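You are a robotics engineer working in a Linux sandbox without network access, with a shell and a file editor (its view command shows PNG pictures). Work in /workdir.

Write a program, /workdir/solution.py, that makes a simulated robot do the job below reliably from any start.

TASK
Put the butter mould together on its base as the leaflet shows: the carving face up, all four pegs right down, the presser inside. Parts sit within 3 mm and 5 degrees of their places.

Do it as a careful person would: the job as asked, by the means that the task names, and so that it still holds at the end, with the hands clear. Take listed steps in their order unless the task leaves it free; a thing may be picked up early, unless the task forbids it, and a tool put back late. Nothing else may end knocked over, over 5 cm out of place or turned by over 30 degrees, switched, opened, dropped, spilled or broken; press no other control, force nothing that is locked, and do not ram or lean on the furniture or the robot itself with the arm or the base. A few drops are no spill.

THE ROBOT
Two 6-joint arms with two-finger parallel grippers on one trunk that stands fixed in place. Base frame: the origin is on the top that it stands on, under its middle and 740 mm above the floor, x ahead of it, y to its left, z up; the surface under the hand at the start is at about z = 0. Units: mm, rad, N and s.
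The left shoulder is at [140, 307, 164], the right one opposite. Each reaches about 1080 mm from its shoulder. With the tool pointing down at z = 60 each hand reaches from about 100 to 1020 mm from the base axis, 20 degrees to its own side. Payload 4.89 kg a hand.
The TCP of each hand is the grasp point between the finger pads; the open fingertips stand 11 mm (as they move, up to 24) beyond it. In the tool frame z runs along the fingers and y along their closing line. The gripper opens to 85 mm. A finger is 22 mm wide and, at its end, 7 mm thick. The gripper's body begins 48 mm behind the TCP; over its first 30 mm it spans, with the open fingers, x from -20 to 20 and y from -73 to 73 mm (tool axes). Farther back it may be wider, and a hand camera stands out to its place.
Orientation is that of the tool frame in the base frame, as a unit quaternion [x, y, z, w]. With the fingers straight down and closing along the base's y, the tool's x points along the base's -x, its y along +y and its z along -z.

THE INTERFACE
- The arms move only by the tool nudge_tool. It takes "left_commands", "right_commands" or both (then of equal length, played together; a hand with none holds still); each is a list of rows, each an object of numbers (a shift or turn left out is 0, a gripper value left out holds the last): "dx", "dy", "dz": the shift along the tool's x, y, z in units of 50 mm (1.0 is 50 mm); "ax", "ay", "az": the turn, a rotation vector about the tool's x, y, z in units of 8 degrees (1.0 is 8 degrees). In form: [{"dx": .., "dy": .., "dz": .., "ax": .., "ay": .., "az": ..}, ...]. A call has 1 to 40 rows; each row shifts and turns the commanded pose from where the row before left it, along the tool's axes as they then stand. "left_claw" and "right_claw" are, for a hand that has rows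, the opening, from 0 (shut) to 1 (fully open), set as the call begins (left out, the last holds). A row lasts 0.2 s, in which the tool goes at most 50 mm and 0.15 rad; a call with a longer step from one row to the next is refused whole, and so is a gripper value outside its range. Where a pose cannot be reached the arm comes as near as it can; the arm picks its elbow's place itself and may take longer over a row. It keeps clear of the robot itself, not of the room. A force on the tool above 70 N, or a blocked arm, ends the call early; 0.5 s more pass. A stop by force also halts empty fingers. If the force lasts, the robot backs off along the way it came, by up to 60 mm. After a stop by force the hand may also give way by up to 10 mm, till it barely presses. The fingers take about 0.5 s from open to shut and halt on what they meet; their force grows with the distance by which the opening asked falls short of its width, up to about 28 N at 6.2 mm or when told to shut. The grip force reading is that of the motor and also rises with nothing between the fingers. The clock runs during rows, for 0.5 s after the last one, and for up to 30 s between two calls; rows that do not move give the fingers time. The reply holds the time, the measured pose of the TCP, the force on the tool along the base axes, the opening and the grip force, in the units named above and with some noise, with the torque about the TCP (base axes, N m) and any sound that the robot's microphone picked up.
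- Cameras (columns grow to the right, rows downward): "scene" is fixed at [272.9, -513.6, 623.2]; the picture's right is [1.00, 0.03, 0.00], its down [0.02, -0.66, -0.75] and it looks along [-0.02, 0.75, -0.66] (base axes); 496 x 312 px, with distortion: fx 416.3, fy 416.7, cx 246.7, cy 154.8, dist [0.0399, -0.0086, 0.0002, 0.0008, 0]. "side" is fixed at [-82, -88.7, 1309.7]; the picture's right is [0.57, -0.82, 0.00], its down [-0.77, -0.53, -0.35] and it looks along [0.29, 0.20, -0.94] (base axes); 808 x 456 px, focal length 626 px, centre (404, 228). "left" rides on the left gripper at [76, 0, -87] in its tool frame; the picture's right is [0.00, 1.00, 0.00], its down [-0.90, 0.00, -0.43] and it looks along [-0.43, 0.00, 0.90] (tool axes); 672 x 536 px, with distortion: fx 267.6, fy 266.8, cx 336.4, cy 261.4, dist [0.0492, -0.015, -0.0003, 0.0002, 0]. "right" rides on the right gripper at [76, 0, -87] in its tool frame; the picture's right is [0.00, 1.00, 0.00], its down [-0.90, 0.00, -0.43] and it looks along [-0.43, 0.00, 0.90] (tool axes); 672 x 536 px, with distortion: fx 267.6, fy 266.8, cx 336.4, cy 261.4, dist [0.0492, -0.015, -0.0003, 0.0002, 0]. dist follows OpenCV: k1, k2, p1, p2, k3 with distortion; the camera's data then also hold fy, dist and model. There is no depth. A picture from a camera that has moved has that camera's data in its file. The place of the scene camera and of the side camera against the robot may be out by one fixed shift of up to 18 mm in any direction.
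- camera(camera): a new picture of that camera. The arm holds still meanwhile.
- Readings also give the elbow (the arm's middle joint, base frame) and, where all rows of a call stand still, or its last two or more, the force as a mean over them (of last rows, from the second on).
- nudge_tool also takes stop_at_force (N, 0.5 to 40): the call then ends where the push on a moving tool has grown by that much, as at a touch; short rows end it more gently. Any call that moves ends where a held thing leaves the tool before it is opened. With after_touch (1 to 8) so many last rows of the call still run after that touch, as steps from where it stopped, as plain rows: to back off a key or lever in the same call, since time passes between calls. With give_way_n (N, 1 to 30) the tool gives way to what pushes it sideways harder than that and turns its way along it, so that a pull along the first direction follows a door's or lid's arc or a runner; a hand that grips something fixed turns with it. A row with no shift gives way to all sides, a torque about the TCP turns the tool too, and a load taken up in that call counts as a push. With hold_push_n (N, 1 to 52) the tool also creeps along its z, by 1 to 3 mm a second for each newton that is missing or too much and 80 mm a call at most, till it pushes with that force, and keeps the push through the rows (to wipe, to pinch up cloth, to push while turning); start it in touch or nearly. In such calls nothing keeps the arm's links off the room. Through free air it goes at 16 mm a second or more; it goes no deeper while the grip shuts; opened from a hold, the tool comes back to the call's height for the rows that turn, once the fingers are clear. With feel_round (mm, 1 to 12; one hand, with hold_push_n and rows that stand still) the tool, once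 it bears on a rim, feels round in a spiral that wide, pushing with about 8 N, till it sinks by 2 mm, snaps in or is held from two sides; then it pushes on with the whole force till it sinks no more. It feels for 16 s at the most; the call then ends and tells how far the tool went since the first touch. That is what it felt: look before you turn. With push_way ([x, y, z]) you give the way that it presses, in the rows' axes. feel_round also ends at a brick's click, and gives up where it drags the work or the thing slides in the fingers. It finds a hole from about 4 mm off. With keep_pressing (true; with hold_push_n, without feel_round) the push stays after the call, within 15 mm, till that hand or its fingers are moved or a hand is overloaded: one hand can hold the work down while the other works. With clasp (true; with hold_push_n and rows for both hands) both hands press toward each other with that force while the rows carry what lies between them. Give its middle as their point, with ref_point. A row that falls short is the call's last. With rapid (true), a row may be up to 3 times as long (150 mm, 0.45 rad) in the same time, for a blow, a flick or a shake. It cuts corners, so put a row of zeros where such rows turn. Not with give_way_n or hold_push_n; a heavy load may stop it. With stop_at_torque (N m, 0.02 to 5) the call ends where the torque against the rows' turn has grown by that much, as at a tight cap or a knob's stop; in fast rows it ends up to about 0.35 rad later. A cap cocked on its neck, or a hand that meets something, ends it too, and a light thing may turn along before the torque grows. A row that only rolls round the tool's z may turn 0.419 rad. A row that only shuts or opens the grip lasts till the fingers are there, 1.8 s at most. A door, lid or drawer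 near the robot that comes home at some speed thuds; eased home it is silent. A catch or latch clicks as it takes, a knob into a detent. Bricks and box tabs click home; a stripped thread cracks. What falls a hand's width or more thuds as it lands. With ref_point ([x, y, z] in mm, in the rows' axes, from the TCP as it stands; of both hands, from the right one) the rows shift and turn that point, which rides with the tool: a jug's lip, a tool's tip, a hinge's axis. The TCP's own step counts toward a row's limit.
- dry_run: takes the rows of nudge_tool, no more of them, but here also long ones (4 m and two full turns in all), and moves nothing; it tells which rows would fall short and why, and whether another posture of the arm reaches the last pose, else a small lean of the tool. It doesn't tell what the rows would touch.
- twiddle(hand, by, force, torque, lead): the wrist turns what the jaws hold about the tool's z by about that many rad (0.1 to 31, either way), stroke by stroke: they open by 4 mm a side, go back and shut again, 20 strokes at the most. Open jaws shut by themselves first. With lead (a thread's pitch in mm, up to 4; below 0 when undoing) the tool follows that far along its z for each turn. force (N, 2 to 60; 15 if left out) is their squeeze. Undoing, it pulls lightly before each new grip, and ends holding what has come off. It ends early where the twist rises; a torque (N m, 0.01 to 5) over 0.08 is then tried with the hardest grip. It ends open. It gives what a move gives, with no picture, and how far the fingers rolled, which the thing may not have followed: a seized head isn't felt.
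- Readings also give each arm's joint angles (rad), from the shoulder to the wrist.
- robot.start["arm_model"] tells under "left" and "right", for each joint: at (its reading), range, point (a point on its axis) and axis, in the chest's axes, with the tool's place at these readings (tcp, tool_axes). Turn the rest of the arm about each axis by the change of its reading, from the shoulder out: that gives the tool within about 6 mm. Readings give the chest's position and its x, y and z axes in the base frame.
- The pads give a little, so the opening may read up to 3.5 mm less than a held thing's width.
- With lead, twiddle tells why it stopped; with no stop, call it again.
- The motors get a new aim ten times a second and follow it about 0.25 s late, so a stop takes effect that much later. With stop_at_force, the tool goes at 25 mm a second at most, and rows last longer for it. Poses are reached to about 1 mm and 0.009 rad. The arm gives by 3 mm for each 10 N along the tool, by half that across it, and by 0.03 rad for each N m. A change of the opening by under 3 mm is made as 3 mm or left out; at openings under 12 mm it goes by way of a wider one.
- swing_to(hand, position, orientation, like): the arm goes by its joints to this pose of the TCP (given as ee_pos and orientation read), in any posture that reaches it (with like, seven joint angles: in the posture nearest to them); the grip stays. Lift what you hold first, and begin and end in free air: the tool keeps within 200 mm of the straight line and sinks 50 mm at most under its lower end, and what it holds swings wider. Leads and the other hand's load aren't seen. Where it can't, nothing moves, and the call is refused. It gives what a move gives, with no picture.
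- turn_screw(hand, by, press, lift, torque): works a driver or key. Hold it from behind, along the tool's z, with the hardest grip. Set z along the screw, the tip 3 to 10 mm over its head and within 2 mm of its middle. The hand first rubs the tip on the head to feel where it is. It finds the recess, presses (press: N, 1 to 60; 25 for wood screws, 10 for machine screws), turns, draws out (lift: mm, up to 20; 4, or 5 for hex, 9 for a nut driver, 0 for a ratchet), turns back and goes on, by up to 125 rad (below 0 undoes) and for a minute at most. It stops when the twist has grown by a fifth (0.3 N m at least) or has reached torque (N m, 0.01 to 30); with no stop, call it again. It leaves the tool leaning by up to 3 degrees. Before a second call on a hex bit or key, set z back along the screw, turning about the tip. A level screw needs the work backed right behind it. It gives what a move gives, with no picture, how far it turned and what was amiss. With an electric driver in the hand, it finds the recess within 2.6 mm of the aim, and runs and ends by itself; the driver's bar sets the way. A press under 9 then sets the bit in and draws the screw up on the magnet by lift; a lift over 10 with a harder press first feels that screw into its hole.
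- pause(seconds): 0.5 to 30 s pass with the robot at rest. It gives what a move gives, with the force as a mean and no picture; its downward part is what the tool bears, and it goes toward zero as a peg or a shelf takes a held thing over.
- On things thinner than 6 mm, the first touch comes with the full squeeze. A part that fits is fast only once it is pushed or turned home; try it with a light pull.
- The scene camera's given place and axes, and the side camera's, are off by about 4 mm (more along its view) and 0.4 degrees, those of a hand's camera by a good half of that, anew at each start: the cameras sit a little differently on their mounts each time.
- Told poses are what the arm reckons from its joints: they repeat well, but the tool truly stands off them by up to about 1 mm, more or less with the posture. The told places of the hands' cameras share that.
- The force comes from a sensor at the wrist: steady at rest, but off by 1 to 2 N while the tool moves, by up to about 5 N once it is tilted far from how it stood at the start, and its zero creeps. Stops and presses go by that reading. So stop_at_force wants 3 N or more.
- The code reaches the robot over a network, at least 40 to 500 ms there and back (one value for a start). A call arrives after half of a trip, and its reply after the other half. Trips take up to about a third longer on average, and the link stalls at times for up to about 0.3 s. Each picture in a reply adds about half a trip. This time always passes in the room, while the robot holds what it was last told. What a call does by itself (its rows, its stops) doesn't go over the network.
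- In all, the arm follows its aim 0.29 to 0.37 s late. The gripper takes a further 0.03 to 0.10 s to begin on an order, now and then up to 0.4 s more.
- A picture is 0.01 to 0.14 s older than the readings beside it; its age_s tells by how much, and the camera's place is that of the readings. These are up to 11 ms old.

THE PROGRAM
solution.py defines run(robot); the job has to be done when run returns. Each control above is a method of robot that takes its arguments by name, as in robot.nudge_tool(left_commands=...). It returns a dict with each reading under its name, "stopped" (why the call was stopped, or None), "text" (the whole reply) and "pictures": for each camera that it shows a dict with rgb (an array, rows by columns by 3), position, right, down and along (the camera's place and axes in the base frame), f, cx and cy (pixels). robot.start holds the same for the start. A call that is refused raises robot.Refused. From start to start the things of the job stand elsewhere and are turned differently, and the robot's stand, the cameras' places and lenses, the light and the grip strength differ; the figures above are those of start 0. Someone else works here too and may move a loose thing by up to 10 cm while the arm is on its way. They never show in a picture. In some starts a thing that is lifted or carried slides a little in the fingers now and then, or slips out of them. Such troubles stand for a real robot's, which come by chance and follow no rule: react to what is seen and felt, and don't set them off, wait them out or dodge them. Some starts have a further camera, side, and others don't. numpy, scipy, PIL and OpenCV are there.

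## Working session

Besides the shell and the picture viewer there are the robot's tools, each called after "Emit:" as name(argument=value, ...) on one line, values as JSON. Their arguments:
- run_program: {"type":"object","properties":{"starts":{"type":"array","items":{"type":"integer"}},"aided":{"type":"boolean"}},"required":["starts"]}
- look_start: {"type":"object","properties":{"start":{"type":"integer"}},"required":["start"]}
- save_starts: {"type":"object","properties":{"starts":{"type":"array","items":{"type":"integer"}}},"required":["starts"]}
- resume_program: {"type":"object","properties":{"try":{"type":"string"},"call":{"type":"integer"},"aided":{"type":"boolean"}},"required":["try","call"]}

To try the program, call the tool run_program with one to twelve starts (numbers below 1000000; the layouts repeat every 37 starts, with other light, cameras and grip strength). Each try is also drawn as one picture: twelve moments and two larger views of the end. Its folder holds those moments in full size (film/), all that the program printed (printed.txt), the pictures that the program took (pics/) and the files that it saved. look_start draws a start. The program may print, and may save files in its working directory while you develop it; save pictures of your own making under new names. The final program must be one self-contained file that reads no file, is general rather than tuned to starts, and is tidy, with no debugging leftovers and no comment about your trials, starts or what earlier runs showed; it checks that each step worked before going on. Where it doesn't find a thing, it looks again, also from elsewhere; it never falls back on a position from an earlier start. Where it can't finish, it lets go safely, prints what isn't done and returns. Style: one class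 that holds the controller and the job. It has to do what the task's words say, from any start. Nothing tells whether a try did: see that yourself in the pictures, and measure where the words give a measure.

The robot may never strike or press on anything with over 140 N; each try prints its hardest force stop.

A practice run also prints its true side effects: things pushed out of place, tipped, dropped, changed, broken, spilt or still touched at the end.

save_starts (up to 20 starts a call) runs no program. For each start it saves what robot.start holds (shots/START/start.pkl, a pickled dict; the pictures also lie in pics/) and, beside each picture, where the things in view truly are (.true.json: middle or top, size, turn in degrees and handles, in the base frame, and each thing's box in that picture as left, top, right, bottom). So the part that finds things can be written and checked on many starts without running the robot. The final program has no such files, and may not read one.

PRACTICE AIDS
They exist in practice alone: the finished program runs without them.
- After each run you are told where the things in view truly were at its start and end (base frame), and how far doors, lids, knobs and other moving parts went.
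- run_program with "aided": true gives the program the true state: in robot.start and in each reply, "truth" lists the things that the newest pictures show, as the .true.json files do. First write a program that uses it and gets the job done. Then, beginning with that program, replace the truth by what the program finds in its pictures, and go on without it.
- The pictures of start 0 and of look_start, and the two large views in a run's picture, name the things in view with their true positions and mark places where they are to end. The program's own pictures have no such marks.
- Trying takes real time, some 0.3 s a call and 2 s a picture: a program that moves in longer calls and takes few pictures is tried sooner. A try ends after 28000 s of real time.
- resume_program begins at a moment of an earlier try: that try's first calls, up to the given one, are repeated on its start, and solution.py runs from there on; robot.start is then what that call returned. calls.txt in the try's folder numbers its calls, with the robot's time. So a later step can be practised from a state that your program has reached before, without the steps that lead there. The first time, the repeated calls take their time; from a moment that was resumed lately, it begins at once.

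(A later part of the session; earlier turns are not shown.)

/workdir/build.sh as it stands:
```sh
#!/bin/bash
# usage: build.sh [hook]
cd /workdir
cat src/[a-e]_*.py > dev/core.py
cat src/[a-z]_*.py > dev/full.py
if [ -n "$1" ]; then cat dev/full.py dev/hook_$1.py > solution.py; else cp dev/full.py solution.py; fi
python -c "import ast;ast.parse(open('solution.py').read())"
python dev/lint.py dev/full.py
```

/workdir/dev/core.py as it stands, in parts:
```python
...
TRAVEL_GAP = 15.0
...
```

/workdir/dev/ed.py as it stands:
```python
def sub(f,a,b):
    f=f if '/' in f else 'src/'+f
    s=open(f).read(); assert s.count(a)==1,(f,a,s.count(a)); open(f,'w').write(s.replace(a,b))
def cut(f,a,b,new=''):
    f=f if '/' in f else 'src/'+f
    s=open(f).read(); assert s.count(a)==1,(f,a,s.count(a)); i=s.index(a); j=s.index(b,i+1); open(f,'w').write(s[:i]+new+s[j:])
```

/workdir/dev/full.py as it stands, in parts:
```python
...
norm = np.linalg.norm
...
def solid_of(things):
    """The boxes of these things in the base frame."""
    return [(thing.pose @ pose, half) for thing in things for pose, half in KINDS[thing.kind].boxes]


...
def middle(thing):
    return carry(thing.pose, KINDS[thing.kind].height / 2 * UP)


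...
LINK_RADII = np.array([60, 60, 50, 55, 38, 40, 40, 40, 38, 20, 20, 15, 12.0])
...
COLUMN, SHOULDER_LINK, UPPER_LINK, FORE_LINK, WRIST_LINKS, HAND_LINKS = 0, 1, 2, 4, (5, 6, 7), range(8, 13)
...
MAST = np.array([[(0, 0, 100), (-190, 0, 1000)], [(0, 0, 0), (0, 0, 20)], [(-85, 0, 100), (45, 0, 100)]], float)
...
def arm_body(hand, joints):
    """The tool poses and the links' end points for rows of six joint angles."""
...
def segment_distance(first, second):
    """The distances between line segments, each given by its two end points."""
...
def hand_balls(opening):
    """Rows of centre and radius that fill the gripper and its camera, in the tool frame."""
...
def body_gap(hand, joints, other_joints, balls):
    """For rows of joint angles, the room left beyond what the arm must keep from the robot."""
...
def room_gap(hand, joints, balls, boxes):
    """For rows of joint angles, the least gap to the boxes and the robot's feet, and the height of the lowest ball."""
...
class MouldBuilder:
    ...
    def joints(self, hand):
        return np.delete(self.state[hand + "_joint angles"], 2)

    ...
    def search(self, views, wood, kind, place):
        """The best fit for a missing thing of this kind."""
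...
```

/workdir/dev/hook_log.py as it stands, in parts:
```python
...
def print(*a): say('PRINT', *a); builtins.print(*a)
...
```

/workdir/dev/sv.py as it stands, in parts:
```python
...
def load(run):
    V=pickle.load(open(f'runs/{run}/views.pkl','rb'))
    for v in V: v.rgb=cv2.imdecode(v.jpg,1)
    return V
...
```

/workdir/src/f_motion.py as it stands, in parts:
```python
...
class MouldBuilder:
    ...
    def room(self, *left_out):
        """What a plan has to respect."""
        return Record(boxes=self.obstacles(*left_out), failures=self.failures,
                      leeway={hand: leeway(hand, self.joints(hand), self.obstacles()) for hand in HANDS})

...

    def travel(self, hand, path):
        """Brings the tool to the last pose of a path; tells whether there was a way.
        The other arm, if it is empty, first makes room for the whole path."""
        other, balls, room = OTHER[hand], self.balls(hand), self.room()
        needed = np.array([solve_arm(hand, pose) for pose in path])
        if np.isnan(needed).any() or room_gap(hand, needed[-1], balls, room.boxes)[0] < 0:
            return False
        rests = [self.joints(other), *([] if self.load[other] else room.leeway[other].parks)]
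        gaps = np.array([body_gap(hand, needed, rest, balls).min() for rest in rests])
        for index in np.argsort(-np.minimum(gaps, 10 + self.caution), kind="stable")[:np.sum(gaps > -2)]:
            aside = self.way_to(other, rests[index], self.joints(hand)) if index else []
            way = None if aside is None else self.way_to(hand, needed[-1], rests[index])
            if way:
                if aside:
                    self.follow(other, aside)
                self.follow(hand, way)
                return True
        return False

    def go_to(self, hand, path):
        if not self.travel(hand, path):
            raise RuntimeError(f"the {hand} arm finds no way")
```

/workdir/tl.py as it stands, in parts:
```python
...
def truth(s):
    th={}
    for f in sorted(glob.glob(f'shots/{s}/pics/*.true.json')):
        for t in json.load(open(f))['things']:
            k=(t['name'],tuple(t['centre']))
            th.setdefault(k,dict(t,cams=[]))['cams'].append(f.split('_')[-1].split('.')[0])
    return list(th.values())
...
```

```bash
cd /workdir && cat src/h_job.py
```

```text
    # Handling parts

    def clear_hands(self):
        """Frees an empty hand from whatever it is at, then lifts both to cruising height."""
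        meet = gap_between(*self.aim.values())[0] < HANDOVER_STAND_OFF
        for hand in HANDS:
            gap = room_gap(hand, self.joints(hand), self.balls(hand), self.obstacles())[0]
            if not self.load[hand] and (meet or gap < TRAVEL_GAP):
                if self.opening(hand) > 2.5:
                    self.set_fingers(hand, self.opening(hand) + 4)
                clear = backed(self.aim[hand], HANDOVER_STAND_OFF if meet else STAND_OFF)
                self.lead(hand, straight(self.aim[hand], clear, 10), stop_at_force=15)
        for hand in HANDS:
            self.rise(hand)

    def close_on(self, hand, part, grasp):
        """Goes the last stretch to a grasp by feel and shuts the fingers on the part."""
        goal = part.pose @ grasp.tool
        self.go(hand, backed(goal, STAND_OFF - 6))
        if not self.grope(hand, goal, 2.5):
            if gap_between(self.tool(hand), goal)[0] > 3:
                raise RuntimeError(f"the fingers met something at the {part.kind}")
            self.go(hand, backed(self.aim[hand], 1.5))
        self.set_fingers(hand, 0)
        if not -4 < self.opening(hand) - grasp.width < 2.5:
            raise RuntimeError(f"the fingers missed the {part.kind}")
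        offset = inv(self.tool(hand)) @ goal
        offset[1, 3] = 0
        part.grasp, part.grip, part.seat, part.tries = grasp, offset @ inv(grasp.tool), None, 0

    def take(self, hand, part, grasp):
        self.focus, self.goal = middle(part), (hand, part.pose @ grasp.tool)
        self.go_to(hand, lift_path(part.kind, part.pose, grasp) + reach_path(part.pose @ grasp.tool))
        self.set_fingers(hand, grasp.width + FINGER_ROOM)
        view = self.look(hand)
        self.check_neighbours(view, part)
        self.measure(view, part)
        self.go(hand, backed(part.pose @ grasp.tool, STAND_OFF))
        self.measure(self.look(hand), part)
        self.close_on(hand, part, grasp)
        self.load[hand] = part
        self.measure_load(hand, GRIPPED, [])
        self.go(hand, *lift_path(part.kind, part.pose, Record(tool=inv(part.grip), width=grasp.width))[1:])

    def hover(self, hand, pose):
        """Carries the load to cruising height over this pose; gives the tool's way down from there."""
        part = self.load[hand]
        self.focus, self.goal = pose[:3, 3], (hand, pose @ part.grasp.tool)
        path = lift_path(part.kind, pose, part.grasp)
        self.go_to(hand, reach_path(path[0]) + path)
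        return path[::-1]

    def let_go(self, hand):
        """Opens the fingers and backs them off; gives a picture from there."""
        part, self.load[hand] = self.load[hand], None
        part.pose = self.tool(hand) @ part.grip
        self.set_fingers(hand, part.grasp.width + 7)
        self.go(hand, backed(self.aim[hand], STAND_OFF), step=10)
        return self.look(hand)

    def guided(self, hand, seat):
        """Whether the load is so far in that it can't turn any more."""
        part = self.load[hand]
        return (inv(self.base.pose @ seat) @ self.tool(hand) @ part.grip)[2, 3] < GUIDED.get(part.kind, -np.inf)

    def sight(self, hand, seat, touched=False):
        """Measures the load and the mould in one picture. Gives the pose at which the part is
        to end, and how far above that its highest corner is."""
        part = self.load[hand]
        view = self.measure_load(hand, HELD, SLIDES + TURNS if touched and not self.guided(hand, seat) else SLIDES)
        self.measure(view, self.base)
        self.check_neighbours(view, part)
        target = self.base.pose @ seat
        height = misfit(part.kind, target, part.pose)[1]
        if part.kind == "peg" and height > 30:
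            boards = [board for board in self.seated() if board.kind == "side board"]
            board = min(boards, key=lambda board: gap_between(board.pose, target)[0])
            fit = fit_thing([view], board.kind, board.pose, self.standing(board),
                            spreads=SEATED / [2, 2, 4, 6, 6, 3], reaches=NARROW)
            holes = carry(fit.pose if fit.agreement > 0.4 else board.pose, grid((63, -63), [0], [BOARD_HEIGHT]))
            target[:2, 3] = holes[norm(holes - target[:3, 3], axis=1).argmin(), :2]
        return target, height

    def enter(self, hand, target, height, inward):
        """One try at feeding the load into its place from this height; it ends where the way down is blocked.
        Each try leads with another corner and slides farther; with a peg it aims farther out on a spiral."""
        part = self.load[hand]
        corner = np.array([(-1) ** part.tries, inward or (-1) ** (part.tries // 2)])
        stretch = min(1 + part.tries / 5, 2)
        spiral = 0.4 * np.sqrt(max(part.tries - 1, 0)) * (part.kind == "peg")
        shift = spiral * np.array([np.cos(2.4 * part.tries), np.sin(2.4 * part.tries)])
        part.tries += 1
        points = np.array([*ENTRIES[part.kind], HOME], float)
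        if part.kind == "presser":
            # Its knob swings between the pads with hardly a force, so it goes home only once it is seen inside.
            points = points[:-1] if height > 41 else points[-2:]
        points = points[max(0, np.sum(points[:, 2] > height + 4) - 1):]
        for (x, y, z, pitch, roll), before in zip(points, [height, *points[:, 2]]):
            lean = np.radians((-corner[1] * roll, corner[0] * pitch, 0))
            goal = target @ make_pose((*(stretch * corner * (x, y) + shift), z), lean) @ inv(part.grip)
            if not self.grope(hand, goal, 2.5 if abs(z - before) > 10 else 1.0) and z < before:
                return

    def put(self, hand, place):
        """Seats the load in this place on the base."""
        part, seat = self.load[hand], inv(self.base.pose) @ place
        self.hover(hand, place)
        target = self.sight(hand, seat)[0]
        if has_turned(part):
            return
        self.go(hand, raised(target, ENTRIES[part.kind][0][2] + 12) @ inv(part.grip), step=15)
        inward = np.sign(inv(seat)[1, 3]) if part.kind.endswith("board") else 0
        for attempt in range(TRIES):
            target, height = self.sight(hand, seat, attempt > 0)
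            if has_turned(part):
                return self.rise(hand)
            if height < KINDS[part.kind].slack * (1 + part.tries / 30):
                break
            self.enter(hand, target, height, inward)
            if part.kind == "peg" and not self.guided(hand, seat):
                # It stands on the rim of its hole and is lifted till its tip can be seen.
                self.go(hand, raised(self.aim[hand], 17))
        else:
            raise RuntimeError(f"the {part.kind} doesn't go into its place")
        if part.kind == "end board":
            self.go(hand, self.aim[hand] @ part.grip @ flat_pose(0, -0.5 * inward, 0.3) @ inv(part.grip))
        view = self.let_go(hand)
        part.seat = seat
        self.move_base(self.base.pose)
        self.measure(view, self.base)
        fit = self.refit([view], part)
        if fit.agreement > 0.5:
            part.pose = fit.pose
            self.note_seat(part)
        if part.seat is None or fit.agreement < 0.55:
            raise RuntimeError(f"the {part.kind} isn't seen to sit right")
        self.check_neighbours(view, part)
        self.rise(hand)

    def set_down(self, hand, pose):
        part = self.load[hand]
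        self.hover(hand, pose)
        self.measure_load(hand)
        if has_turned(part):
            return
        self.go(hand, raised(pose, 15) @ inv(part.grip), step=15)
        self.grope(hand, raised(pose, -5) @ inv(part.grip), 1.0, 3.5)
        view = self.let_go(hand)
        part.pose = pose
        self.measure(view, part)
        self.rise(hand)

    def hand_over(self, giver, grasp, pose):
        part, taker = self.load[giver], OTHER[giver]
        self.focus, self.goal = pose[:3, 3], (taker, pose @ grasp.tool)
        waiting = backed(pose @ grasp.tool, HANDOVER_STAND_OFF)
        self.set_fingers(taker, grasp.width + HANDOVER_ROOM)
        self.travel(taker, [waiting])
        self.go_to(giver, [pose @ part.grasp.tool])
        self.go_to(taker, [waiting])
        self.measure_load(giver)
        if has_turned(part):
            return
        width = part.grasp.width
        self.close_on(taker, part, grasp)
        self.load = {taker: part, giver: None}
        self.set_fingers(giver, width + HANDOVER_ROOM)
        self.go(giver, backed(self.aim[giver], HANDOVER_STAND_OFF), step=15)
        self.measure_load(taker, GRIPPED)

    # The job

    def free_spots(self, part):
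        """Roomy places on the table, the ones nearest to the base first."""
        spots = grid(np.arange(180, 381, 50), np.arange(-250, 301, 50), [20])
        gaps = np.minimum(box_distance(spots, self.obstacles(part)[1:]), 110)
        costs = norm(spots - self.base.pose[:3, 3], axis=1) - 10 * gaps
        return [spots[i, :2] for i in np.argsort(costs)[:6] if gaps[i] > min(80, gaps.max() - 1)]

    def plan_move(self, part, pose, places):
        """The hand and grasp with which a part gets from this pose straight to one of the places, or None."""
        room = self.room(part)
        return best_take(part.kind, pose, room, lambda hand, grasp, start, limit:
                         best_leave(hand, part.kind, grasp, start, places, room, limit))

    def plan_handover(self, part):
        room, spots = self.room(part), self.free_spots(part)
        return best_take(part.kind, part.pose, room,
                         lambda hand, grasp, _, limit: best_handover(hand, part.kind, grasp, spots, room, limit))

    def plan_removal(self, part):
        return best_take(part.kind, part.pose, self.room(part), lambda *_: Record(cost=0))

    def relays(self, part):
        """Upright poses on the table from which a part can be taken to its place."""
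        if (0, 0) not in KINDS[part.kind].stances:
            return []
        poses = [flat_pose(*spot, 0, yaw) for spot in self.free_spots(part) for yaw in np.arange(4) * np.pi / 4]
        places = self.free_seats(part.kind, part)
        return list(itertools.islice((pose for pose in poses if self.plan_move(part, pose, places)), 6))

    def in_the_way(self, kind):
        """The parts that have to come off the mould before one of this kind goes on, the highest first."""
        recess = [(self.base.pose @ pose, half) for pose, half in [box(72, 47, 300)]]
        parts = [part for part in self.standing() if part.kind in ORDER
                 and (part.seat is None or part.kind == "side board" and kind in ORDER[:2])
                 and box_distance(part_balls(part.kind, part.pose)[:, :3], recess).min() < 3]
        return sorted(parts, key=lambda part: -middle(part)[2])

    def walling_in(self, part):
        """The seated parts that can come off to make room round a part: boards before pegs, near before far."""
        walls = [wall for wall in self.seated() if wall.kind in ("side board", "peg") and not self.pegged(wall)]
        return sorted(walls, key=lambda wall: (wall.kind == "peg", norm(middle(wall) - middle(part))))

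    def fetch(self, kind):
        """Picks up a part of this kind, or one that is in its way, so that it can be seated, stood up
        elsewhere, handed over or at least laid down on a freer spot."""
        if wanted := self.in_the_way(kind):
            wanted += self.walling_in(wanted[0])
        else:
            wanted = sorted((part for part in self.standing() if part.kind == kind and part.seat is None),
                            key=lambda part: gap_between(part.pose, self.base.pose)[0])
        for part in wanted:
            due = part.kind == kind and part.seat is None
            plan = (due and self.plan_move(part, part.pose, self.free_seats(kind))
                    or self.plan_move(part, part.pose, self.relays(part))
                    or due and self.plan_handover(part) or self.plan_removal(part))
            if plan:
                return self.take(plan.hand, part, plan.grasp)
        self.focus = middle(wanted[0]) if wanted else None
        raise RuntimeError(f"the {wanted[0].kind} can't be reached" if wanted else f"no {kind} is in sight")

    def deliver(self, hand, kind):
        """Seats the load if it is next and the grasp allows it; else stands it up or hands it over."""
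        part, room = self.load[hand], self.room()
        if has_turned(part):
            print(f"the {part.kind} has turned in the fingers")
            part.grasp = Record(tool=inv(part.grip), width=part.grasp.width)
        due = part.kind == kind and not self.in_the_way(kind) and part.tries < 2 * TRIES

        def leave(places):
            return best_leave(hand, part.kind, part.grasp, self.joints(hand), places, room)

        if due and (plan := leave(self.free_seats(kind))):
            self.put(hand, plan.pose)
        elif plan := leave(self.relays(part)):
            self.set_down(hand, plan.pose)
        elif due and (plan := best_handover(hand, kind, part.grasp, self.free_spots(part), room)):
            self.hand_over(hand, plan.grasp, plan.pose)
        else:
            self.lay_down(hand)

    def lay_down(self, hand):
        """Lowers the load, however it is held, till it touches the table at a free spot, and lets go of it."""
        part = self.load[hand]
        level = np.array(self.aim[hand])
        level[:2, 3] = 0
        for spot, yaw in itertools.product(self.free_spots(part), np.arange(4) * np.pi / 2):
            top = flat_pose(*spot, 0, yaw) @ level
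            low = raised(top, -bottom(placed(top, self.balls(hand))))
            if self.travel(hand, [low, raised(low, CRUISE_HEIGHT)]):
                break
        self.grope(hand, raised(self.aim[hand], -bottom(placed(self.aim[hand], self.balls(hand))) - 5), 3)
        self.let_go(hand)
        self.focus = middle(part)
        raise RuntimeError(f"the {part.kind} had to be put down")

    def undone(self):
        """The kinds of which parts aren't in their places yet, in the leaflet's order."""
        return [kind for kind in ORDER if any(part.kind == kind and part.seat is None for part in self.things)]

    def build(self):
        troubles, doubtful, inspected = 0, True, False
        for _ in range(MOST_STEPS):
            holders, self.goal = [hand for hand in HANDS if self.load[hand]], None
            try:
                if doubtful:
                    self.review()
                    doubtful, inspected = False, not self.undone()
                elif holders:
                    self.deliver(holders[0], self.undone()[0])
                elif self.undone():
                    self.fetch(self.undone()[0])
                elif inspected:
                    break
                else:
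                    self.focus, doubtful = middle(self.base), True
            except (RuntimeError, self.robot.Refused) as trouble:
                print(trouble)
                if self.goal:
                    self.failures[self.goal[0]].append(self.goal[1])
                troubles, doubtful = troubles + 1, True
                if troubles > MOST_TROUBLES:
                    break

    def finish(self):
        """Puts down what is still held, moves the arms out of the way and reports."""
        steps = [self.clear_hands]
        for hand in HANDS:
            steps += [functools.partial(self.lay_down, hand), self.clear_hands] if self.load[hand] else []
        for step in steps + [functools.partial(self.park, hand) for hand in HANDS]:
            try:
                step()
            except (RuntimeError, self.robot.Refused) as trouble:
                print(trouble)
        print("Not in place: " + ", ".join(self.undone()) if self.undone() else "The mould is put together.")


def run(robot):
    builder = MouldBuilder(robot)
    builder.build()
    builder.finish()
```

```bash
cd /workdir && ls runs/051_start159 && tail -30 runs/051_start159/printed.txt; sed -n 285,310p runs/051_start159/calls.txt | cut -c1-260; cat dev/hook_log.py
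```

```text
calls.txt
film
film.png
log.txt
pics
printed.txt
solution.py
stocks.pkl
views.pkl
The mould is put together.
285 616.4 s nudge_tool
286 616.6 s camera
287 618.6 s nudge_tool
288 620.7 s nudge_tool
289 620.9 s camera
290 626.3 s nudge_tool
291 626.5 s camera
292 633.3 s nudge_tool
293 638.0 s nudge_tool
294 638.2 s camera
295 647.3 s nudge_tool
296 648.7 s nudge_tool
297 648.9 s camera
298 653.5 s nudge_tool
299 653.7 s camera
300 657.2 s nudge_tool
301 657.5 s camera
302 661.4 s nudge_tool
303 666.1 s nudge_tool

import pickle, traceback, time, builtins
np.set_printoptions(suppress=True, linewidth=200, precision=2)
LOG = open('log.txt', 'w')
def say(*a): builtins.print(*a, file=LOG, flush=True)
def print(*a): say('PRINT', *a); builtins.print(*a)
def six(T): return np.r_[T[:3, 3], np.degrees(turn_of(T))]
class Spy:
    def __init__(s, r): s.r = r; s.start = r.start; s.Refused = r.Refused; s.n = 0; s.truth = r.start.get('truth')
    def __getattr__(s, name):
        f = getattr(s.r, name)
        def g(**k):
            o = f(**k); s.n += 1
            if o.get('truth'): s.truth = o['truth']
            if name not in ('camera', 'dry_run'):
                h = 'left' if 'left_commands' in k or k.get('hand') == 'left' else 'right'
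                opts = {a[:7]: (round(b, 2) if isinstance(b, float) else b) for a, b in k.items() if 'commands' not in a}
                say(f"  #{s.n} t{o['t']:.1f} {h[0]} rows{len(k.get(h + '_commands', []))} {opts or ''} pos", np.array(o[h + '_ee_pos']), 'F', np.array(o[h + '_ft_force']), 'w %.1f g %.0f' % (o[h + '_width'], o[h + '_grasp_force']), (o['stopped'] or '')[8:70])
                t = o['text']
                extra = [l for l in t.split('\n') if not l.startswith(('t:', 'left_', 'right_', 'chest', 'truth', 'left joints', 'right joints', 'stopped in', 'stops so far'))]
                if any(x.strip() for x in extra): say('      TEXT', ' | '.join(extra)[:300])
            return o
        return g
VIEWS = []; QUIET = []
_fit = fit_thing
def lite(t): return Record(kind=t.kind, pose=t.pose, agreement=getattr(t, 'agreement', 0))
def fit_thing(views, kind, pose, others, **o):
    f = _fit(views, kind, pose, others, **o)
    if len(views) < 2 and not QUIET and o.get('reaches') is not COARSE and not ('pivot' in o and o['reaches'] is FINE):
        say(f'    fit v{views[-1].n} {kind} a{f.agreement:.2f} n{f.count} at', f.pose[:3, 3], 'step', six(inv(pose) @ f.pose))
        VIEWS[views[-1].n].fits.append((Record(kind=kind, pose=pose), f, [lite(t) for t in others], {k: v for k, v in o.items() if k != 'mounts'}))
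    return f
_better = better_fit
def better_fit(fit, rivals):
    b = _better(fit, rivals)
    if b is not fit: say(f'    RIVAL {b.kind} a{fit.agreement:.2f}->{b.agreement:.2f} n{b.count}', six(inv(fit.pose) @ b.pose))
    return b
class Dev(MouldBuilder):
    def look(s, hand):
        v = super().look(hand); v.n = len(VIEWS)
        w = Record(**{k: x for k, x in vars(v).items() if k not in ('image', 'free', 'wood', 'rgb')})
        w.jpg = cv2.imencode('.png', v.rgb)[1]; w.fits = []; w.truth = s.robot.truth; w.call = s.robot.n
        w.load = s.load[hand] and Record(kind=s.load[hand].kind, grip=s.load[hand].grip)
        VIEWS.append(w); say(f'  #{s.robot.n} look v{v.n}'); return v
    def sight(s, hand, seat, *a):
        t, h = super().sight(hand, seat, *a); say('    SIGHT', s.load[hand].kind, 'h %.1f' % h, six(inv(t) @ s.load[hand].pose)); return t, h
    def refit(s, views, thing, **o):
        f = super().refit(views, thing, **o)
        if len(views) > 1: say(f'    refit {thing.kind} a{f.agreement:.2f} n{f.count} at', middle(f), 'step', six(inv(thing.pose) @ f.pose))
        return f
    def search(s, views, wood, kind, place):
        f = super().search(views, wood, kind, place); say(f'    SEARCH {kind} a{f.agreement:.2f} m{f.merit:.2f} at', middle(f), 'up', f.pose[:3, 2]); return f
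    def take_stock(s, views, place=None):
        say('STOCK views', [v.n for v in views]); t0 = time.time()
        STOCKS.append(Record(views=[v.n for v in views], things=[Record(kind=t.kind, pose=t.pose, seat=t.seat) for t in s.things], leaflet=s.leaflet, held=[i for i, t in enumerate(s.things) if any(t is u for u in s.load.values())], mount=dict(s.mount), calibrated=s.calibrated, focus=place))
        r = super().take_stock(views, place); say('   took %.0f s' % (time.time() - t0), 'missing', [t.kind for t in s.things if t.pose is None], 'undone', s.undone(), 'wall', s.wall); return r
    def trace_slip(s, view, fit):
        b = super().trace_slip(view, fit); say(f'    TRACE {fit.kind} a{fit.agreement:.2f}->{b.agreement:.2f} n{b.count}', six(inv(fit.pose) @ b.pose)); return b
    def register(s, views): QUIET.append(1); super().register(views); QUIET.pop()
    last_focus = None
    def look_round(s, place): s.last_focus = place; say('ROUND', place); return super().look_round(place)
    def note_seat(s, part):
        super().note_seat(part)
        for pl in s.free_seats(part.kind, part):
            m = misfit(part.kind, pl, part.pose)
            if m[0] < 20: say('    SEAT', part.kind, np.array(m) * [1, 1, 57.3], part.seat is not None)
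STOCKS = []
def wrap(name):
    f = getattr(MouldBuilder, name)
    def g(s, *a, **k):
        say(name.upper(), *[x if isinstance(x, str) else x.kind if hasattr(x, 'kind') else f'w{x.width} c{x.cost} tilt{np.degrees(tilt(x.tool)):.0f}' for x in a if isinstance(x, (str, Record))])
        return f(s, *a, **k)
    setattr(Dev, name, g)
for n in ('take', 'put', 'survey', 'fetch', 'park', 'travel', 'set_down', 'hand_over', 'lay_down', 'review', 'relays'): wrap(n)
def dump():
    pickle.dump(VIEWS, open('views.pkl', 'wb')); pickle.dump(STOCKS, open('stocks.pkl', 'wb'))
MOST_TROUBLES = 6
def run(robot):
    m = Dev(Spy(robot))
    try: m.build(); m.finish()
    except Exception:
        say(traceback.format_exc()); print(traceback.format_exc()[-120:])
    dump()
```

```bash
cd /workdir && tail -60 runs/051_start159/log.txt | cut -c1-220; sed -n 1,140p src/e_zgrasps.py | grep -n "def leeway" -A22
```

```text
    fit v82 presser a0.87 n96 at [ 164.41 -197.71   31.1 ] step [ 1.1   0.32 -0.96  0.34 -0.15  0.15]
    SEAT presser [ 1.29 -0.65  0.37] True
    fit v82 base a0.82 n172 at [ 165.36 -196.79    0.09] step [ 0.01 -0.01  0.02 -0.05  0.02 -0.01]
REVIEW
ROUND [ 165.35 -196.89   13.07]
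TRAVEL left
  #290 t626.3 l rows22  pos [ 73.3 -80.6 210.4] F [-0.6  0.5  0.5] w 39.2 g 0 
  #291 look v83
TRAVEL left
TRAVEL right
  #292 t633.3 l rows29  pos [232.1 404.  696.9] F [-0.9  0.4  0. ] w 39.2 g 0 
  #293 t638.0 r rows19  pos [  20.2 -218.1  210.1] F [-0.3 -0.3  0.7] w 22.8 g 0 
  #294 look v84
TRAVEL right
TRAVEL left
TRAVEL right
TRAVEL left
TRAVEL right
  #295 t647.3 r rows40  pos [ 257.9 -314.4  211.2] F [ 0.4 -0.4  0.1] w 22.8 g 0 
      TEXT the right upper arm leant on something, up to 14 N
  #296 t648.7 r rows3  pos [ 257.9 -314.4  211.2] F [ 0.3 -0.3  0.2] w 22.8 g 0 
      TEXT the right upper arm leant on something, up to 12 N
  #297 look v85
TRAVEL right
  #298 t653.5 r rows17  pos [ 313.7 -177.5  210.8] F [ 0.3 -0.5  0.7] w 22.8 g 0 
      TEXT the right upper arm leant on something, up to 11 N
  #299 look v86
TRAVEL right
  #300 t657.2 r rows13  pos [222.3 -60.1 210.7] F [ 0.5 -1.2  0.5] w 22.8 g 0 
  #301 look v87
STOCK views [83, 84, 85, 86, 87]
    refit base a0.74 n1162 at [ 166.19 -197.34   12.41] step [ 0.69 -0.71 -0.66 -0.01 -0.15  0.02]
    refit peg block a0.78 n397 at [ 447.87 -274.1    18.5 ] step [-0.54  0.56  0.74 -0.01  0.03  0.1 ]
    refit presser a0.82 n453 at [ 165.22 -197.67   73.  ] step [-0.3  -0.52  0.56  0.02 -0.01  0.15]
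    SEAT presser [ 1.1  -0.07  0.39] True
    refit plate a0.00 n0 at [ 166.63 -197.09   24.34] step [-0.  0. -0. -0.  0.  0.]
    refit side board a0.77 n492 at [ 179.09 -233.02   47.56] step [-0.68  0.23 -0.32  1.24  1.08 -0.04]
    SEAT side board [ 0.99 -0.74  0.99] True
    refit side board a0.87 n503 at [ 154.05 -160.73   49.15] step [-0.14  0.34  1.21 -0.09  0.98 -0.04]
    SEAT side board [1.2  0.04 0.28] True
    refit end board a0.83 n280 at [ 225.89 -175.83   49.09] step [ 0.04 -0.79  0.24  0.06  0.5   0.74]
    SEAT end board [ 1.13 -0.02  0.27] True
    refit end board a0.75 n301 at [ 106.64 -217.65   48.17] step [-0.68  0.57  1.39 -0.3   1.56  0.19]
    SEAT end board [1.11 0.01 0.53] True
    refit peg a0.88 n221 at [ 213.52 -140.31   52.21] step [ 0.89 -0.48  0.78 -0.37  0.09 -0.  ]
    SEAT peg [ 0.9  -0.35  0.21] True
    RIVAL peg a0.68->0.59 n330 [ 1.52  0.22  0.87  0.18 -1.24  0.  ]
    refit peg a0.59 n330 at [ 120.04 -254.33   51.93] step [ 0.69  1.19  1.57  0.15 -0.73  0.  ]
    refit peg a0.89 n387 at [ 239.35 -212.68   51.73] step [-1.35  1.25  0.59  0.99  0.68 -0.  ]
    SEAT peg [ 1.89 -0.25  1.16] True
    refit peg a0.79 n229 at [  94.09 -181.99   51.91] step [-0.65 -0.31  0.9  -0.35  0.27 -0.  ]
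    SEAT peg [0.34 0.07 0.57] True
    SEARCH peg a0.68 m1.08 at [ 119.76 -253.69   51.09] up [ 0.   -0.02  1.  ]
    SEAT peg [ 1.04 -0.17  0.45] True
   took 2 s missing [] undone [] wall 595.0
PARK left
  #302 t661.4 l rows4  pos [232.1 404.  696.9] F [-0.9  0.6  0.3] w 39.2 g 0 
PARK right
  #303 t666.1 r rows19  pos [  39.7 -248.7  696.5] F [ 0.4 -0.4  0.3] w 22.8 g 0 
PRINT The mould is put together.
55:def leeway(hand, joints, boxes):
56-    """How far an arm can turn from here before its low shoulder sweeps a tall thing, and the
57-    postures within that range in which it can wait out of the way."""
58-    postures = joints + grid(np.linspace(-6, 6, 401), *5 * [[0]])
59-    gaps = box_distance(arm_body(hand, postures * [1, 0, 1, 1, 1, 1])[1][:, UPPER_LINK, 0], boxes)
60-    blocked = postures[gaps < min(LINK_RADII[UPPER_LINK] + TRAVEL_GAP, gaps[200] - 0.1), 0]
61-    low, high = blocked[blocked < joints[0]].max(initial=-6), blocked[blocked > joints[0]].min(initial=6)
62-    roomy = room_gap(hand, PARKS, hand_balls(FULL_OPENING), boxes)[0] > TRAVEL_GAP
63-    return Record(joints=joints, low=low, high=high, parks=PARKS[roomy & (low < PARKS[:, 0]) & (PARKS[:, 0] < high)])
64-
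65-
66-def tightness(hand, tools, grasp, kind, room):
67-    """A cost for how tight these tool poses are with the other arm parked, and for how near the first is
68-    to one at which the hand has failed; infinite if they can't be had."""
69-    joints = np.array([solve_arm(hand, tool) for tool in tools])
70-    if not room.leeway[hand].low < joints[:, 0].min() <= joints[:, 0].max() < room.leeway[hand].high:
71-        return np.inf
72-    balls = np.vstack([hand_balls(grasp.width + FINGER_ROOM), hand_balls(grasp.width)[:3]])
73-    gap = room_gap(hand, joints, balls, room.boxes)[0].min()
74-    if gap < 0.5:
75-        return np.inf
76-    balls = np.vstack([balls, part_balls(kind, inv(grasp.tool))])
77-    body = -np.inf
```

View /workdir/runs/051_start159/film.png

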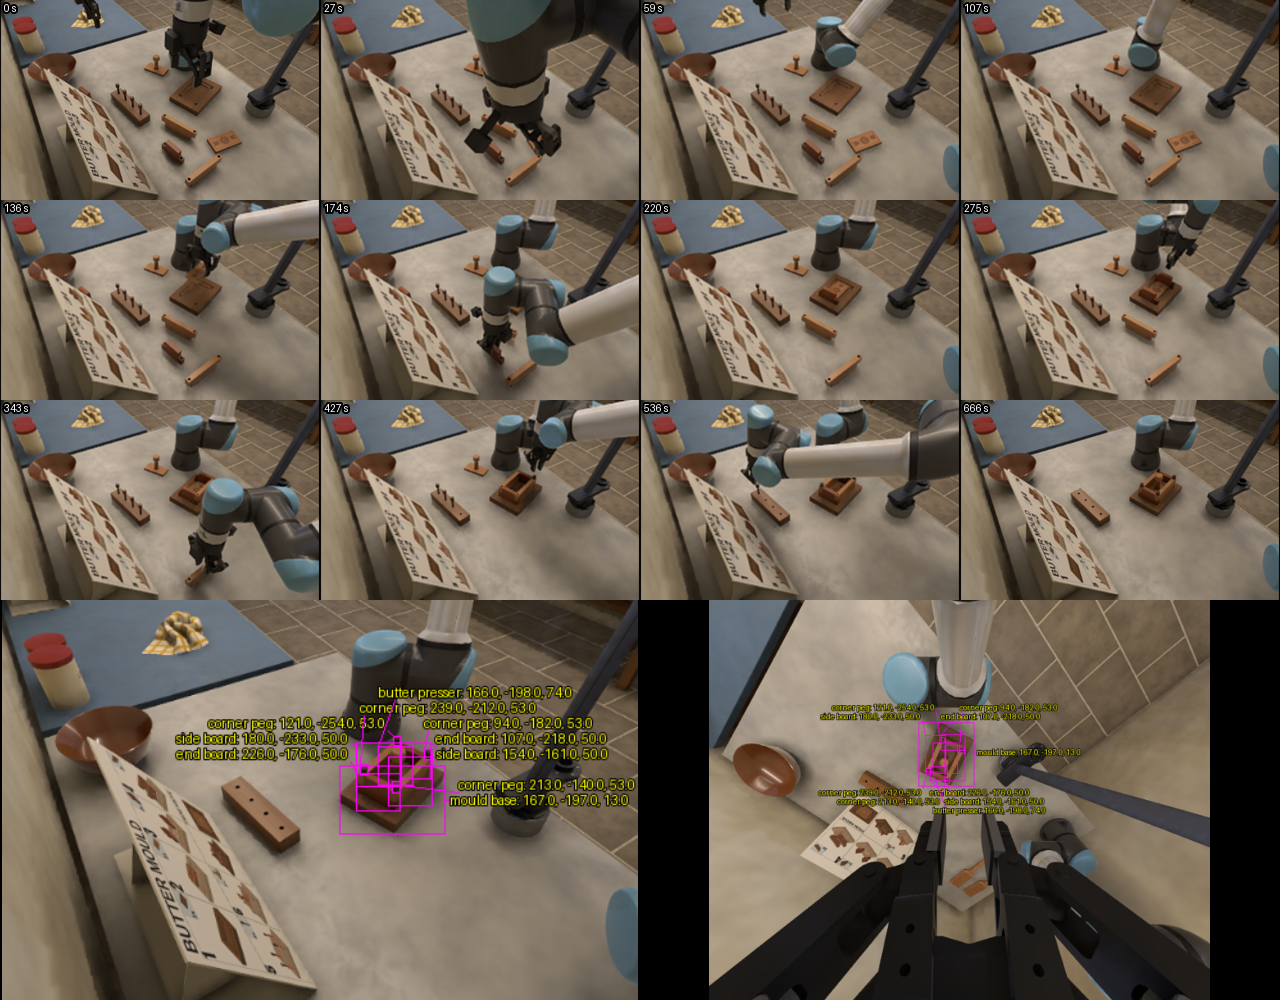

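```bash
cd /workdir && cat > dev/t70.py <<'E'
import sys,pickle
sys.path[:0]=['dev']
exec(open('dev/full.py').read())
np.set_printoptions(suppress=True,precision=2,linewidth=200)
import types
class R(Record): pass
import __main__
try:
    V=pickle.load(open('runs/051_start159/views.pkl','rb'))
except Exception as e:
    print(e)
    sys.modules['solution']=__main__
    V=pickle.load(open('runs/051_start159/views.pkl','rb'))
S=pickle.load(open('runs/051_start159/stocks.pkl','rb'))
st=S[-1]
for n in (84,85,86,87):
    v=V[n]; j=v.joints['right']; print(n,j)
    tools,links=arm_body('right',j)
    print(links[0,UPPER_LINK])
    for t in st.things:
        b=solid_of([t])
        g=room_gap('right',j,hand_balls(22),b)[0]
        if g<60: print('  ',t.kind,middle(t),g)
    print('  body',body_gap('right',j,v.joints['left'],hand_balls(22)))
    print('  mast', segment_distance(links[0][:,None],MAST[None]).T-LINK_RADII)
E
python dev/t70.py
```

```text
84 [ 1.06 -0.91  2.41  1.51  1.57 -0.78]
[[ -45.05 -325.11  139.42]
 [-214.44 -628.09  409.81]]
  body [20.07]
  mast [[364.26 288.64 277.09 605.52 360.04 273.24 190.85 189.79 188.42 287.01 204.98 207.99 209.28]
 [364.26 319.98 299.27 737.92 534.97 491.62 440.94 357.95 313.78 394.26 310.3  289.65 272.25]
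 [360.27 288.82 277.49 678.55 472.24 428.38 369.87 293.56 254.84 340.27 246.81 230.62 220.19]]
85 [-0.15 -0.83  2.39  1.57  1.57  2.19]
[[ 110.36 -288.19  136.89]
 [-209.26 -238.25  435.13]]
   presser [ 164.41 -197.79   73.1 ] [42.57]
   side board [ 178.35 -232.15   48.54] [17.06]
   side board [ 153.14 -160.71   48.6 ] [54.85]
   end board [ 106.56 -216.93   47.62] [24.52]
   peg [ 118.2  -254.03   51.18] [3.88]
   peg [  93.38 -181.03   51.85] [44.97]
  body [38.3]
  mast [[364.26 220.74 210.11 215.82 349.01 342.12 330.2  398.38 392.13 410.51 352.24 349.38 361.07]
 [364.26 252.25 278.28 482.67 550.44 514.19 507.08 486.39 454.13 475.2  413.01 396.04 395.39]
 [360.27 214.39 242.65 386.77 484.4  441.6  434.24 417.06 389.93 403.45 348.7  335.98 340.38]]
86 [ 0.37 -0.37  2.22  1.85  1.57  1.67]
[[  23.32 -286.18  126.71]
 [-124.91 -344.01  536.93]]
   side board [ 178.35 -232.15   48.54] [56.27]
   end board [ 106.56 -216.93   47.62] [57.47]
   peg [ 118.2  -254.03   51.18] [49.47]
  body [100.12]
  mast [[364.26 213.26 237.58 286.11 398.14 324.34 313.38 360.03 351.67 319.63 327.75 324.94 331.12]
 [364.26 248.49 256.32 597.21 568.94 494.16 488.11 450.46 415.77 400.04 389.44 372.48 366.72]
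 [360.27 220.21 237.42 518.89 494.57 412.22 406.27 369.24 338.74 315.76 315.36 302.52 300.67]]
87 [ 0.8  -0.24  2.13  1.89  1.57  1.05]
[[ -32.55 -317.21  125.12]
 [-104.46 -391.39  552.82]]
  body [100.12]
  mast [[364.26 252.49 268.33 334.59 341.93 225.22 216.48 236.4  226.87 169.09 239.81 237.77 234.73]
 [364.26 286.   285.76 634.34 505.28 440.35 437.22 364.47 321.06 305.31 320.23 300.34 283.64]
 [360.27 256.57 268.2  561.55 422.84 354.61 351.03 274.33 232.67 214.4  232.79 215.62 202.37]]
```

```bash
cd /workdir && cat >> dev/t70.py <<'E'
for n in (82,83,84,85,86,87):
    print(n)
    for t in V[n].truth or []:
        if 'base' in t['name'] or 'peg' in t['name']: print('   ',{k:t[k] for k in t if k in('name','middle','top','turn','turn_deg','turn_degrees')})
print(V[85].truth[0])
E
python dev/t70.py | tail -48; grep -l "leant on" runs/*/log.txt; grep -h -B1 "leant on" runs/*/log.txt | cut -c1-150 | head -60
```

```text
87 [ 0.8  -0.24  2.13  1.89  1.57  1.05]
[[ -32.55 -317.21  125.12]
 [-104.46 -391.39  552.82]]
  body [100.12]
  mast [[364.26 252.49 268.33 334.59 341.93 225.22 216.48 236.4  226.87 169.09 239.81 237.77 234.73]
 [364.26 286.   285.76 634.34 505.28 440.35 437.22 364.47 321.06 305.31 320.23 300.34 283.64]
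 [360.27 256.57 268.2  561.55 422.84 354.61 351.03 274.33 232.67 214.4  232.79 215.62 202.37]]
82
    {'name': 'mould base'}
    {'name': 'corner peg'}
    {'name': 'corner peg'}
    {'name': 'corner peg'}
    {'name': 'corner peg'}
    {'name': 'peg block'}
83
    {'name': 'mould base'}
    {'name': 'corner peg'}
    {'name': 'corner peg'}
    {'name': 'corner peg'}
    {'name': 'corner peg'}
84
    {'name': 'mould base'}
    {'name': 'corner peg'}
    {'name': 'corner peg'}
    {'name': 'corner peg'}
    {'name': 'corner peg'}
85
    {'name': 'mould base'}
    {'name': 'corner peg'}
    {'name': 'corner peg'}
    {'name': 'corner peg'}
    {'name': 'corner peg'}
    {'name': 'peg block'}
86
    {'name': 'mould base'}
    {'name': 'corner peg'}
    {'name': 'corner peg'}
    {'name': 'corner peg'}
    {'name': 'corner peg'}
    {'name': 'peg block'}
87
    {'name': 'mould base'}
    {'name': 'corner peg'}
    {'name': 'corner peg'}
    {'name': 'corner peg'}
    {'name': 'corner peg'}
    {'name': 'peg block'}
{'name': 'mould base', 'centre': [167.0, -197.0, 13.0], 'size': [200.0, 140.0, 26.0], 'yaw': -161.0, 'tilt': 0, 'foot_top_z': [0.0, 26.0]}
runs/023_start2/log.txt
runs/023_start7/log.txt
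runs/030_start45/log.txt
runs/039_start113/log.txt
runs/051_start159/log.txt
  #83 t224.8 r rows38  pos [ 232.3 -404.2  696.2] F [ 0.   0.3 -0.2] w 22.8 g 0 
      TEXT the right upper arm leant on something, up to 11 N
--
  #178 t471.8 r rows40  pos [ 196.1 -528.7  695.2] F [ 0.   0.3 -0.2] w 85.0 g 0 
      TEXT the right upper arm leant on something, up to 10 N
  #179 t473.4 r rows4  pos [ 194.7 -528.6  696.1] F [ 0.2  0.2 -0.7] w 85.0 g 0 
      TEXT the right upper arm leant on something, up to 10 N
--
  #190 t498.3 l rows9  pos [297.4 -63.9 177.4] F [ 0.   0.3 -0.5] w 16.1 g 44 
      TEXT the right upper arm leant on something, up to 6 N
--
  #234 t577.8 l rows10  pos [476.6 155.9 142.4] F [-0.2 -0.4  0.3] w 22.8 g 0 
      TEXT the right upper arm leant on something, up to 4 N
--
  #334 t765.8 r rows15  pos [   1.7 -582.1  695.8] F [ 0.2  0.  -0.7] w 85.0 g 0 
      TEXT the right upper arm leant on something, up to 10 N
  #335 t771.4 l rows24  pos [ 161.6 -262.   210.2] F [ 0.   0.3 -0.1] w 25.5 g 0 
      TEXT the right upper arm leant on something, up to 7 N
--
  #337 t775.9 l rows16  pos [ -25.7 -357.3  329.7] F [-0.1  0.3  0.3] w 25.5 g 0 
      TEXT the right upper arm leant on something, up to 5 N
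--
  #614 t1455.9 l rows19  pos [ 24.6 262.9 324.2] F [1.1 0.  0.1] w 0.0 g 18 in row 15 (left hand): the held thing left the tool; the comma
      TEXT the left upper arm leant on something, up to 6 N | heard: thud
--
  #318 t756.1 r rows35  pos [ 185.9 -592.4  651.6] F [-0.3  0.4 -0.8] w 0.0 g 22 in row 29 (right hand): the arm was blocked (upper arm on some
      TEXT the right upper arm leant on something, up to 80 N | hardest press of base, trunk or arm so far: 78 N
--
  #295 t647.3 r rows40  pos [ 257.9 -314.4  211.2] F [ 0.4 -0.4  0.1] w 22.8 g 0 
      TEXT the right upper arm leant on something, up to 14 N
  #296 t648.7 r rows3  pos [ 257.9 -314.4  211.2] F [ 0.3 -0.3  0.2] w 22.8 g 0 
      TEXT the right upper arm leant on something, up to 12 N
--
  #298 t653.5 r rows17  pos [ 313.7 -177.5  210.8] F [ 0.3 -0.5  0.7] w 22.8 g 0 
      TEXT the right upper arm leant on something, up to 11 N
```

```bash
cd /workdir && cat > dev/t71.py <<'E'
import sys,pickle,re
sys.path[:0]=['dev']
exec(open('dev/full.py').read())
np.set_printoptions(suppress=True,precision=2,linewidth=200)
import __main__
sys.modules['solution']=__main__
for run in ('023_start2','023_start7','030_start45','039_start113','051_start159'):
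    try: V=pickle.load(open(f'runs/{run}/views.pkl','rb'))
    except Exception as e: print(run,e); continue
    L=open(f'runs/{run}/log.txt').read().split('\n')
    calls=[(int(re.search(r'#(\d+)',L[i-1]).group(1)),L[i].strip()[5:50]) for i in range(len(L)) if 'leant on' in L[i]]
    print(run,calls)
    for c,txt in calls:
        hand='right' if 'right' in txt else 'left'
        v=min((v for v in V if v.call>=c),key=lambda v:v.call,default=None)
        if v is None: continue
        j=v.joints[hand]; links=arm_body(hand,j)[1][0]
        print('  call',c,'view call',v.call,j,links[UPPER_LINK,0])
        for w in V:
            if abs(w.n-v.n)<=0 if hasattr(w,'n') else w is v:
                for t in w.truth or []:
                    p=np.array(t['centre']); 
                    if norm(p[:2]-links[UPPER_LINK,0,:2])<130: print('      ',t['name'],p,t['size'])
E
python dev/t71.py
```

```text
023_start2 [(83, 'the right upper arm leant on something, up to')]
  call 83 view call 87 [-0.79 -0.3   0.65  0.35  1.57  0.  ] [ 166.38 -331.32  125.76]
       butter presser [ 128. -256.   42.] [108.0, 58.0, 84.0]
023_start7 [(178, 'the right upper arm leant on something, up to'), (179, 'the right upper arm leant on something, up to'), (190, 'the right upper arm leant on something, up to'), (234, 'the right upper arm leant on something, up to'), (334, 'the right upper arm leant on something, up to'), (335, 'the right upper arm leant on something, up to'), (337, 'the right upper arm leant on something, up to')]
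  call 178 view call 182 [-1.57 -0.3   0.65  0.35  1.57  0.  ] [ 198.05 -431.04  125.75]
       butter presser [ 195. -464.   42.] [108.0, 58.0, 84.0]
  call 179 view call 182 [-1.57 -0.3   0.65  0.35  1.57  0.  ] [ 198.05 -431.04  125.75]
       butter presser [ 195. -464.   42.] [108.0, 58.0, 84.0]
  call 190 view call 191 [-1.56 -0.29  0.65  0.35  1.57  0.01] [ 198.08 -430.69  125.73]
       butter presser [ 195. -464.   42.] [108.0, 58.0, 84.0]
  call 234 view call 236 [-1.57 -0.3   0.65  0.35  1.57  0.01] [ 198.05 -431.04  125.75]
       butter presser [ 195. -464.   42.] [108.0, 58.0, 84.0]
  call 334 view call 336 [-2.8  -0.3   0.65  0.35  1.57  0.01] [  95.73 -553.81  125.75]
       butter presser [  64. -564.   42.] [108.0, 58.0, 84.0]
  call 335 view call 336 [-2.8  -0.3   0.65  0.35  1.57  0.01] [  95.73 -553.81  125.75]
       butter presser [  64. -564.   42.] [108.0, 58.0, 84.0]
  call 337 view call 338 [-2.8  -0.3   0.65  0.35  1.57  0.01] [  95.73 -553.81  125.75]
       butter presser [  64. -564.   42.] [108.0, 58.0, 84.0]
030_start45 [(614, 'the left upper arm leant on something, up to ')]
039_start113 [(318, 'the right upper arm leant on something, up to')]
  call 318 view call 322 [-0.81 -0.3   0.65  0.35  1.57 -0.  ] [ 167.7  -332.92  125.76]
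       butter presser [ 236. -439.   42.] [108.0, 58.0, 84.0]
051_start159 [(295, 'the right upper arm leant on something, up to'), (296, 'the right upper arm leant on something, up to'), (298, 'the right upper arm leant on something, up to')]
  call 295 view call 297 [-0.15 -0.83  2.39  1.57  1.57  2.19] [ 110.36 -288.19  136.89]
       mould base [ 167. -197.   13.] [200.0, 140.0, 26.0]
       carved plate [ 167. -197.   25.] [109.0, 59.0, 14.0]
       end board [ 107. -218.   50.] [92.0, 16.0, 55.0]
       side board [ 180. -233.   50.] [142.0, 16.0, 55.0]
       corner peg [  94. -182.   53.] [15.0, 15.0, 81.0]
       corner peg [ 121. -255.   53.] [15.0, 15.0, 81.0]
       butter presser [ 166. -198.   74.] [108.0, 58.0, 84.0]
  call 296 view call 297 [-0.15 -0.83  2.39  1.57  1.57  2.19] [ 110.36 -288.19  136.89]
       mould base [ 167. -197.   13.] [200.0, 140.0, 26.0]
       carved plate [ 167. -197.   25.] [109.0, 59.0, 14.0]
       end board [ 107. -218.   50.] [92.0, 16.0, 55.0]
       side board [ 180. -233.   50.] [142.0, 16.0, 55.0]
       corner peg [  94. -182.   53.] [15.0, 15.0, 81.0]
       corner peg [ 121. -255.   53.] [15.0, 15.0, 81.0]
       butter presser [ 166. -198.   74.] [108.0, 58.0, 84.0]
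  call 298 view call 299 [ 0.37 -0.37  2.22  1.85  1.57  1.67] [  23.32 -286.18  126.71]
       end board [ 107. -218.   50.] [92.0, 16.0, 55.0]
       corner peg [  94. -182.   53.] [15.0, 15.0, 81.0]
       corner peg [ 121. -254.   53.] [15.0, 15.0, 81.0]
```

```bash
cd /workdir && python - <<'E'
import sys; sys.path[:0]=['dev']
from ed import *
sub('src/f_motion.py','''    def travel(self, hand, path):
        """Brings the tool to the last pose of a path; tells whether there was a way.
''','''    def travel(self, hand, path, keep=TRAVEL_GAP):
        """Brings the tool to the last pose of a path, if that keeps this gap; tells whether there was a way.
''')
sub('src/f_motion.py','room_gap(hand, needed[-1], balls, room.boxes)[0] < 0:','room_gap(hand, needed[-1], balls, room.boxes)[0] < keep:')
sub('src/f_motion.py','        if not self.travel(hand, path):\n','        if not self.travel(hand, path, 0):\n')
E
./build.sh log; grep -n "SIGHT\|PUT\|TAKE\|PRINT" runs/051_start164/log.txt | cut -c1-140 | sed -n 20,80p
```

```text
373:PRINT the side board slipped out of the left hand
416:TAKE right side board w55 c31.0 tilt90
455:PUT left
468:    SIGHT side board h 98.4 [-0.01 -1.93 97.91 -0.19 -0.45 -0.11]
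479:    SIGHT side board h 47.2 [ 0.59 -1.17 47.05 -0.5  -0.13 -0.13]
498:    SIGHT side board h 0.1 [ 0.74 -0.14 -0.88 -0.06 -1.05  0.05]
512:TAKE left side board w16 c2.0 tilt0
527:PUT left
538:    SIGHT side board h 99.0 [ 0.13 -0.07 98.69  0.36 -0.23  0.03]
548:    SIGHT side board h 47.3 [-0.19 -0.72 47.16  0.16  0.1   0.01]
565:    SIGHT side board h 0.4 [ 0.21 -0.23  0.2   0.12 -0.18  0.29]
579:TAKE left peg w15 c0.0 tilt0
601:PUT left
615:    SIGHT peg h 110.3 [ -0.09   0.96 110.26  -0.03  -0.94   0.14]
628:    SIGHT peg h 79.6 [-0.62  0.65 79.59 -0.32 -0.46 -0.34]
643:    SIGHT peg h 0.8 [ 1.55 -0.16  0.84  0.05 -0.    0.13]
656:TAKE left peg w15 c0.0 tilt0
674:PUT left
685:    SIGHT peg h 110.2 [ -0.76   1.55 110.22   0.97  -0.69   0.17]
694:    SIGHT peg h 79.2 [ 0.8   0.54 79.21  0.05 -0.62  0.26]
706:    SIGHT peg h 85.6 [-8.44  0.16 85.6   0.17  6.41 -0.39]
718:    SIGHT peg h 85.9 [-10.19   0.42  85.88  -0.22   7.25  -0.3 ]
730:    SIGHT peg h 85.9 [ 19.21  -2.12  85.86  -0.85 -14.49   0.39]
742:    SIGHT peg h 38.9 [-0.19  0.82 38.85  0.1  -0.03 -0.12]
752:    SIGHT peg h 36.3 [-0.16  0.56 36.3   0.15 -0.14 -0.17]
762:    SIGHT peg h 42.6 [ 0.96  0.22 42.62 -0.01 -0.36  0.28]
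773:    SIGHT peg h 36.3 [-0.06  0.89 36.25  0.12  0.11 -0.27]
783:    SIGHT peg h 36.2 [-0.37 -0.59 36.2   0.2  -0.22  0.22]
786:PRINT the peg doesn't go into its place
799:PRINT the peg slipped out of the left hand
849:TAKE right peg w8 c19.5 tilt75
875:PRINT the left arm finds no way
934:PUT left
946:    SIGHT peg h 111.0 [  3.77   1.75 111.01   0.65  -1.38   0.22]
956:    SIGHT peg h 81.0 [-0.01 -0.28 81.03  0.21 -0.38 -0.24]
968:    SIGHT peg h 0.5 [ 0.07  0.7   0.5   0.12 -0.39 -0.27]
980:TAKE right peg w15 c0.0 tilt0
997:PUT right
1008:    SIGHT peg h 107.2 [  2.44  -0.16 107.23  -0.19  -0.12  -0.12]
1016:    SIGHT peg h 78.4 [-0.48  0.68 78.39 -0.15  0.57 -0.05]
1026:    SIGHT peg h -1.0 [ 0.07  0.71 -0.97  0.14 -0.1  -0.09]
1036:TAKE right peg w15 c0.0 tilt0
1053:PUT right
1061:    SIGHT peg h 109.1 [  1.21   0.32 109.06  -0.09  -0.55   0.08]
1068:    SIGHT peg h 78.6 [ 0.6  -0.11 78.57 -0.37 -0.23  0.15]
1077:    SIGHT peg h -0.4 [-0.98  0.69 -0.35  0.05 -0.05 -0.25]
1087:TAKE right presser w32 c0.0 tilt0
1102:PUT right
1110:    SIGHT presser h 87.5 [ 0.86 -0.05 86.74 -0.03  0.74  0.18]
1116:    SIGHT presser h 65.8 [-0.46 -0.51 65.32 -0.4   0.34  0.22]
1127:    SIGHT presser h 36.8 [-0.48 -0.24 36.54  0.39 -0.07  0.28]
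1135:    SIGHT presser h -0.9 [ 0.45  0.76 -1.15  0.11 -0.2   0.18]
1197:PRINT The mould is put together.
```

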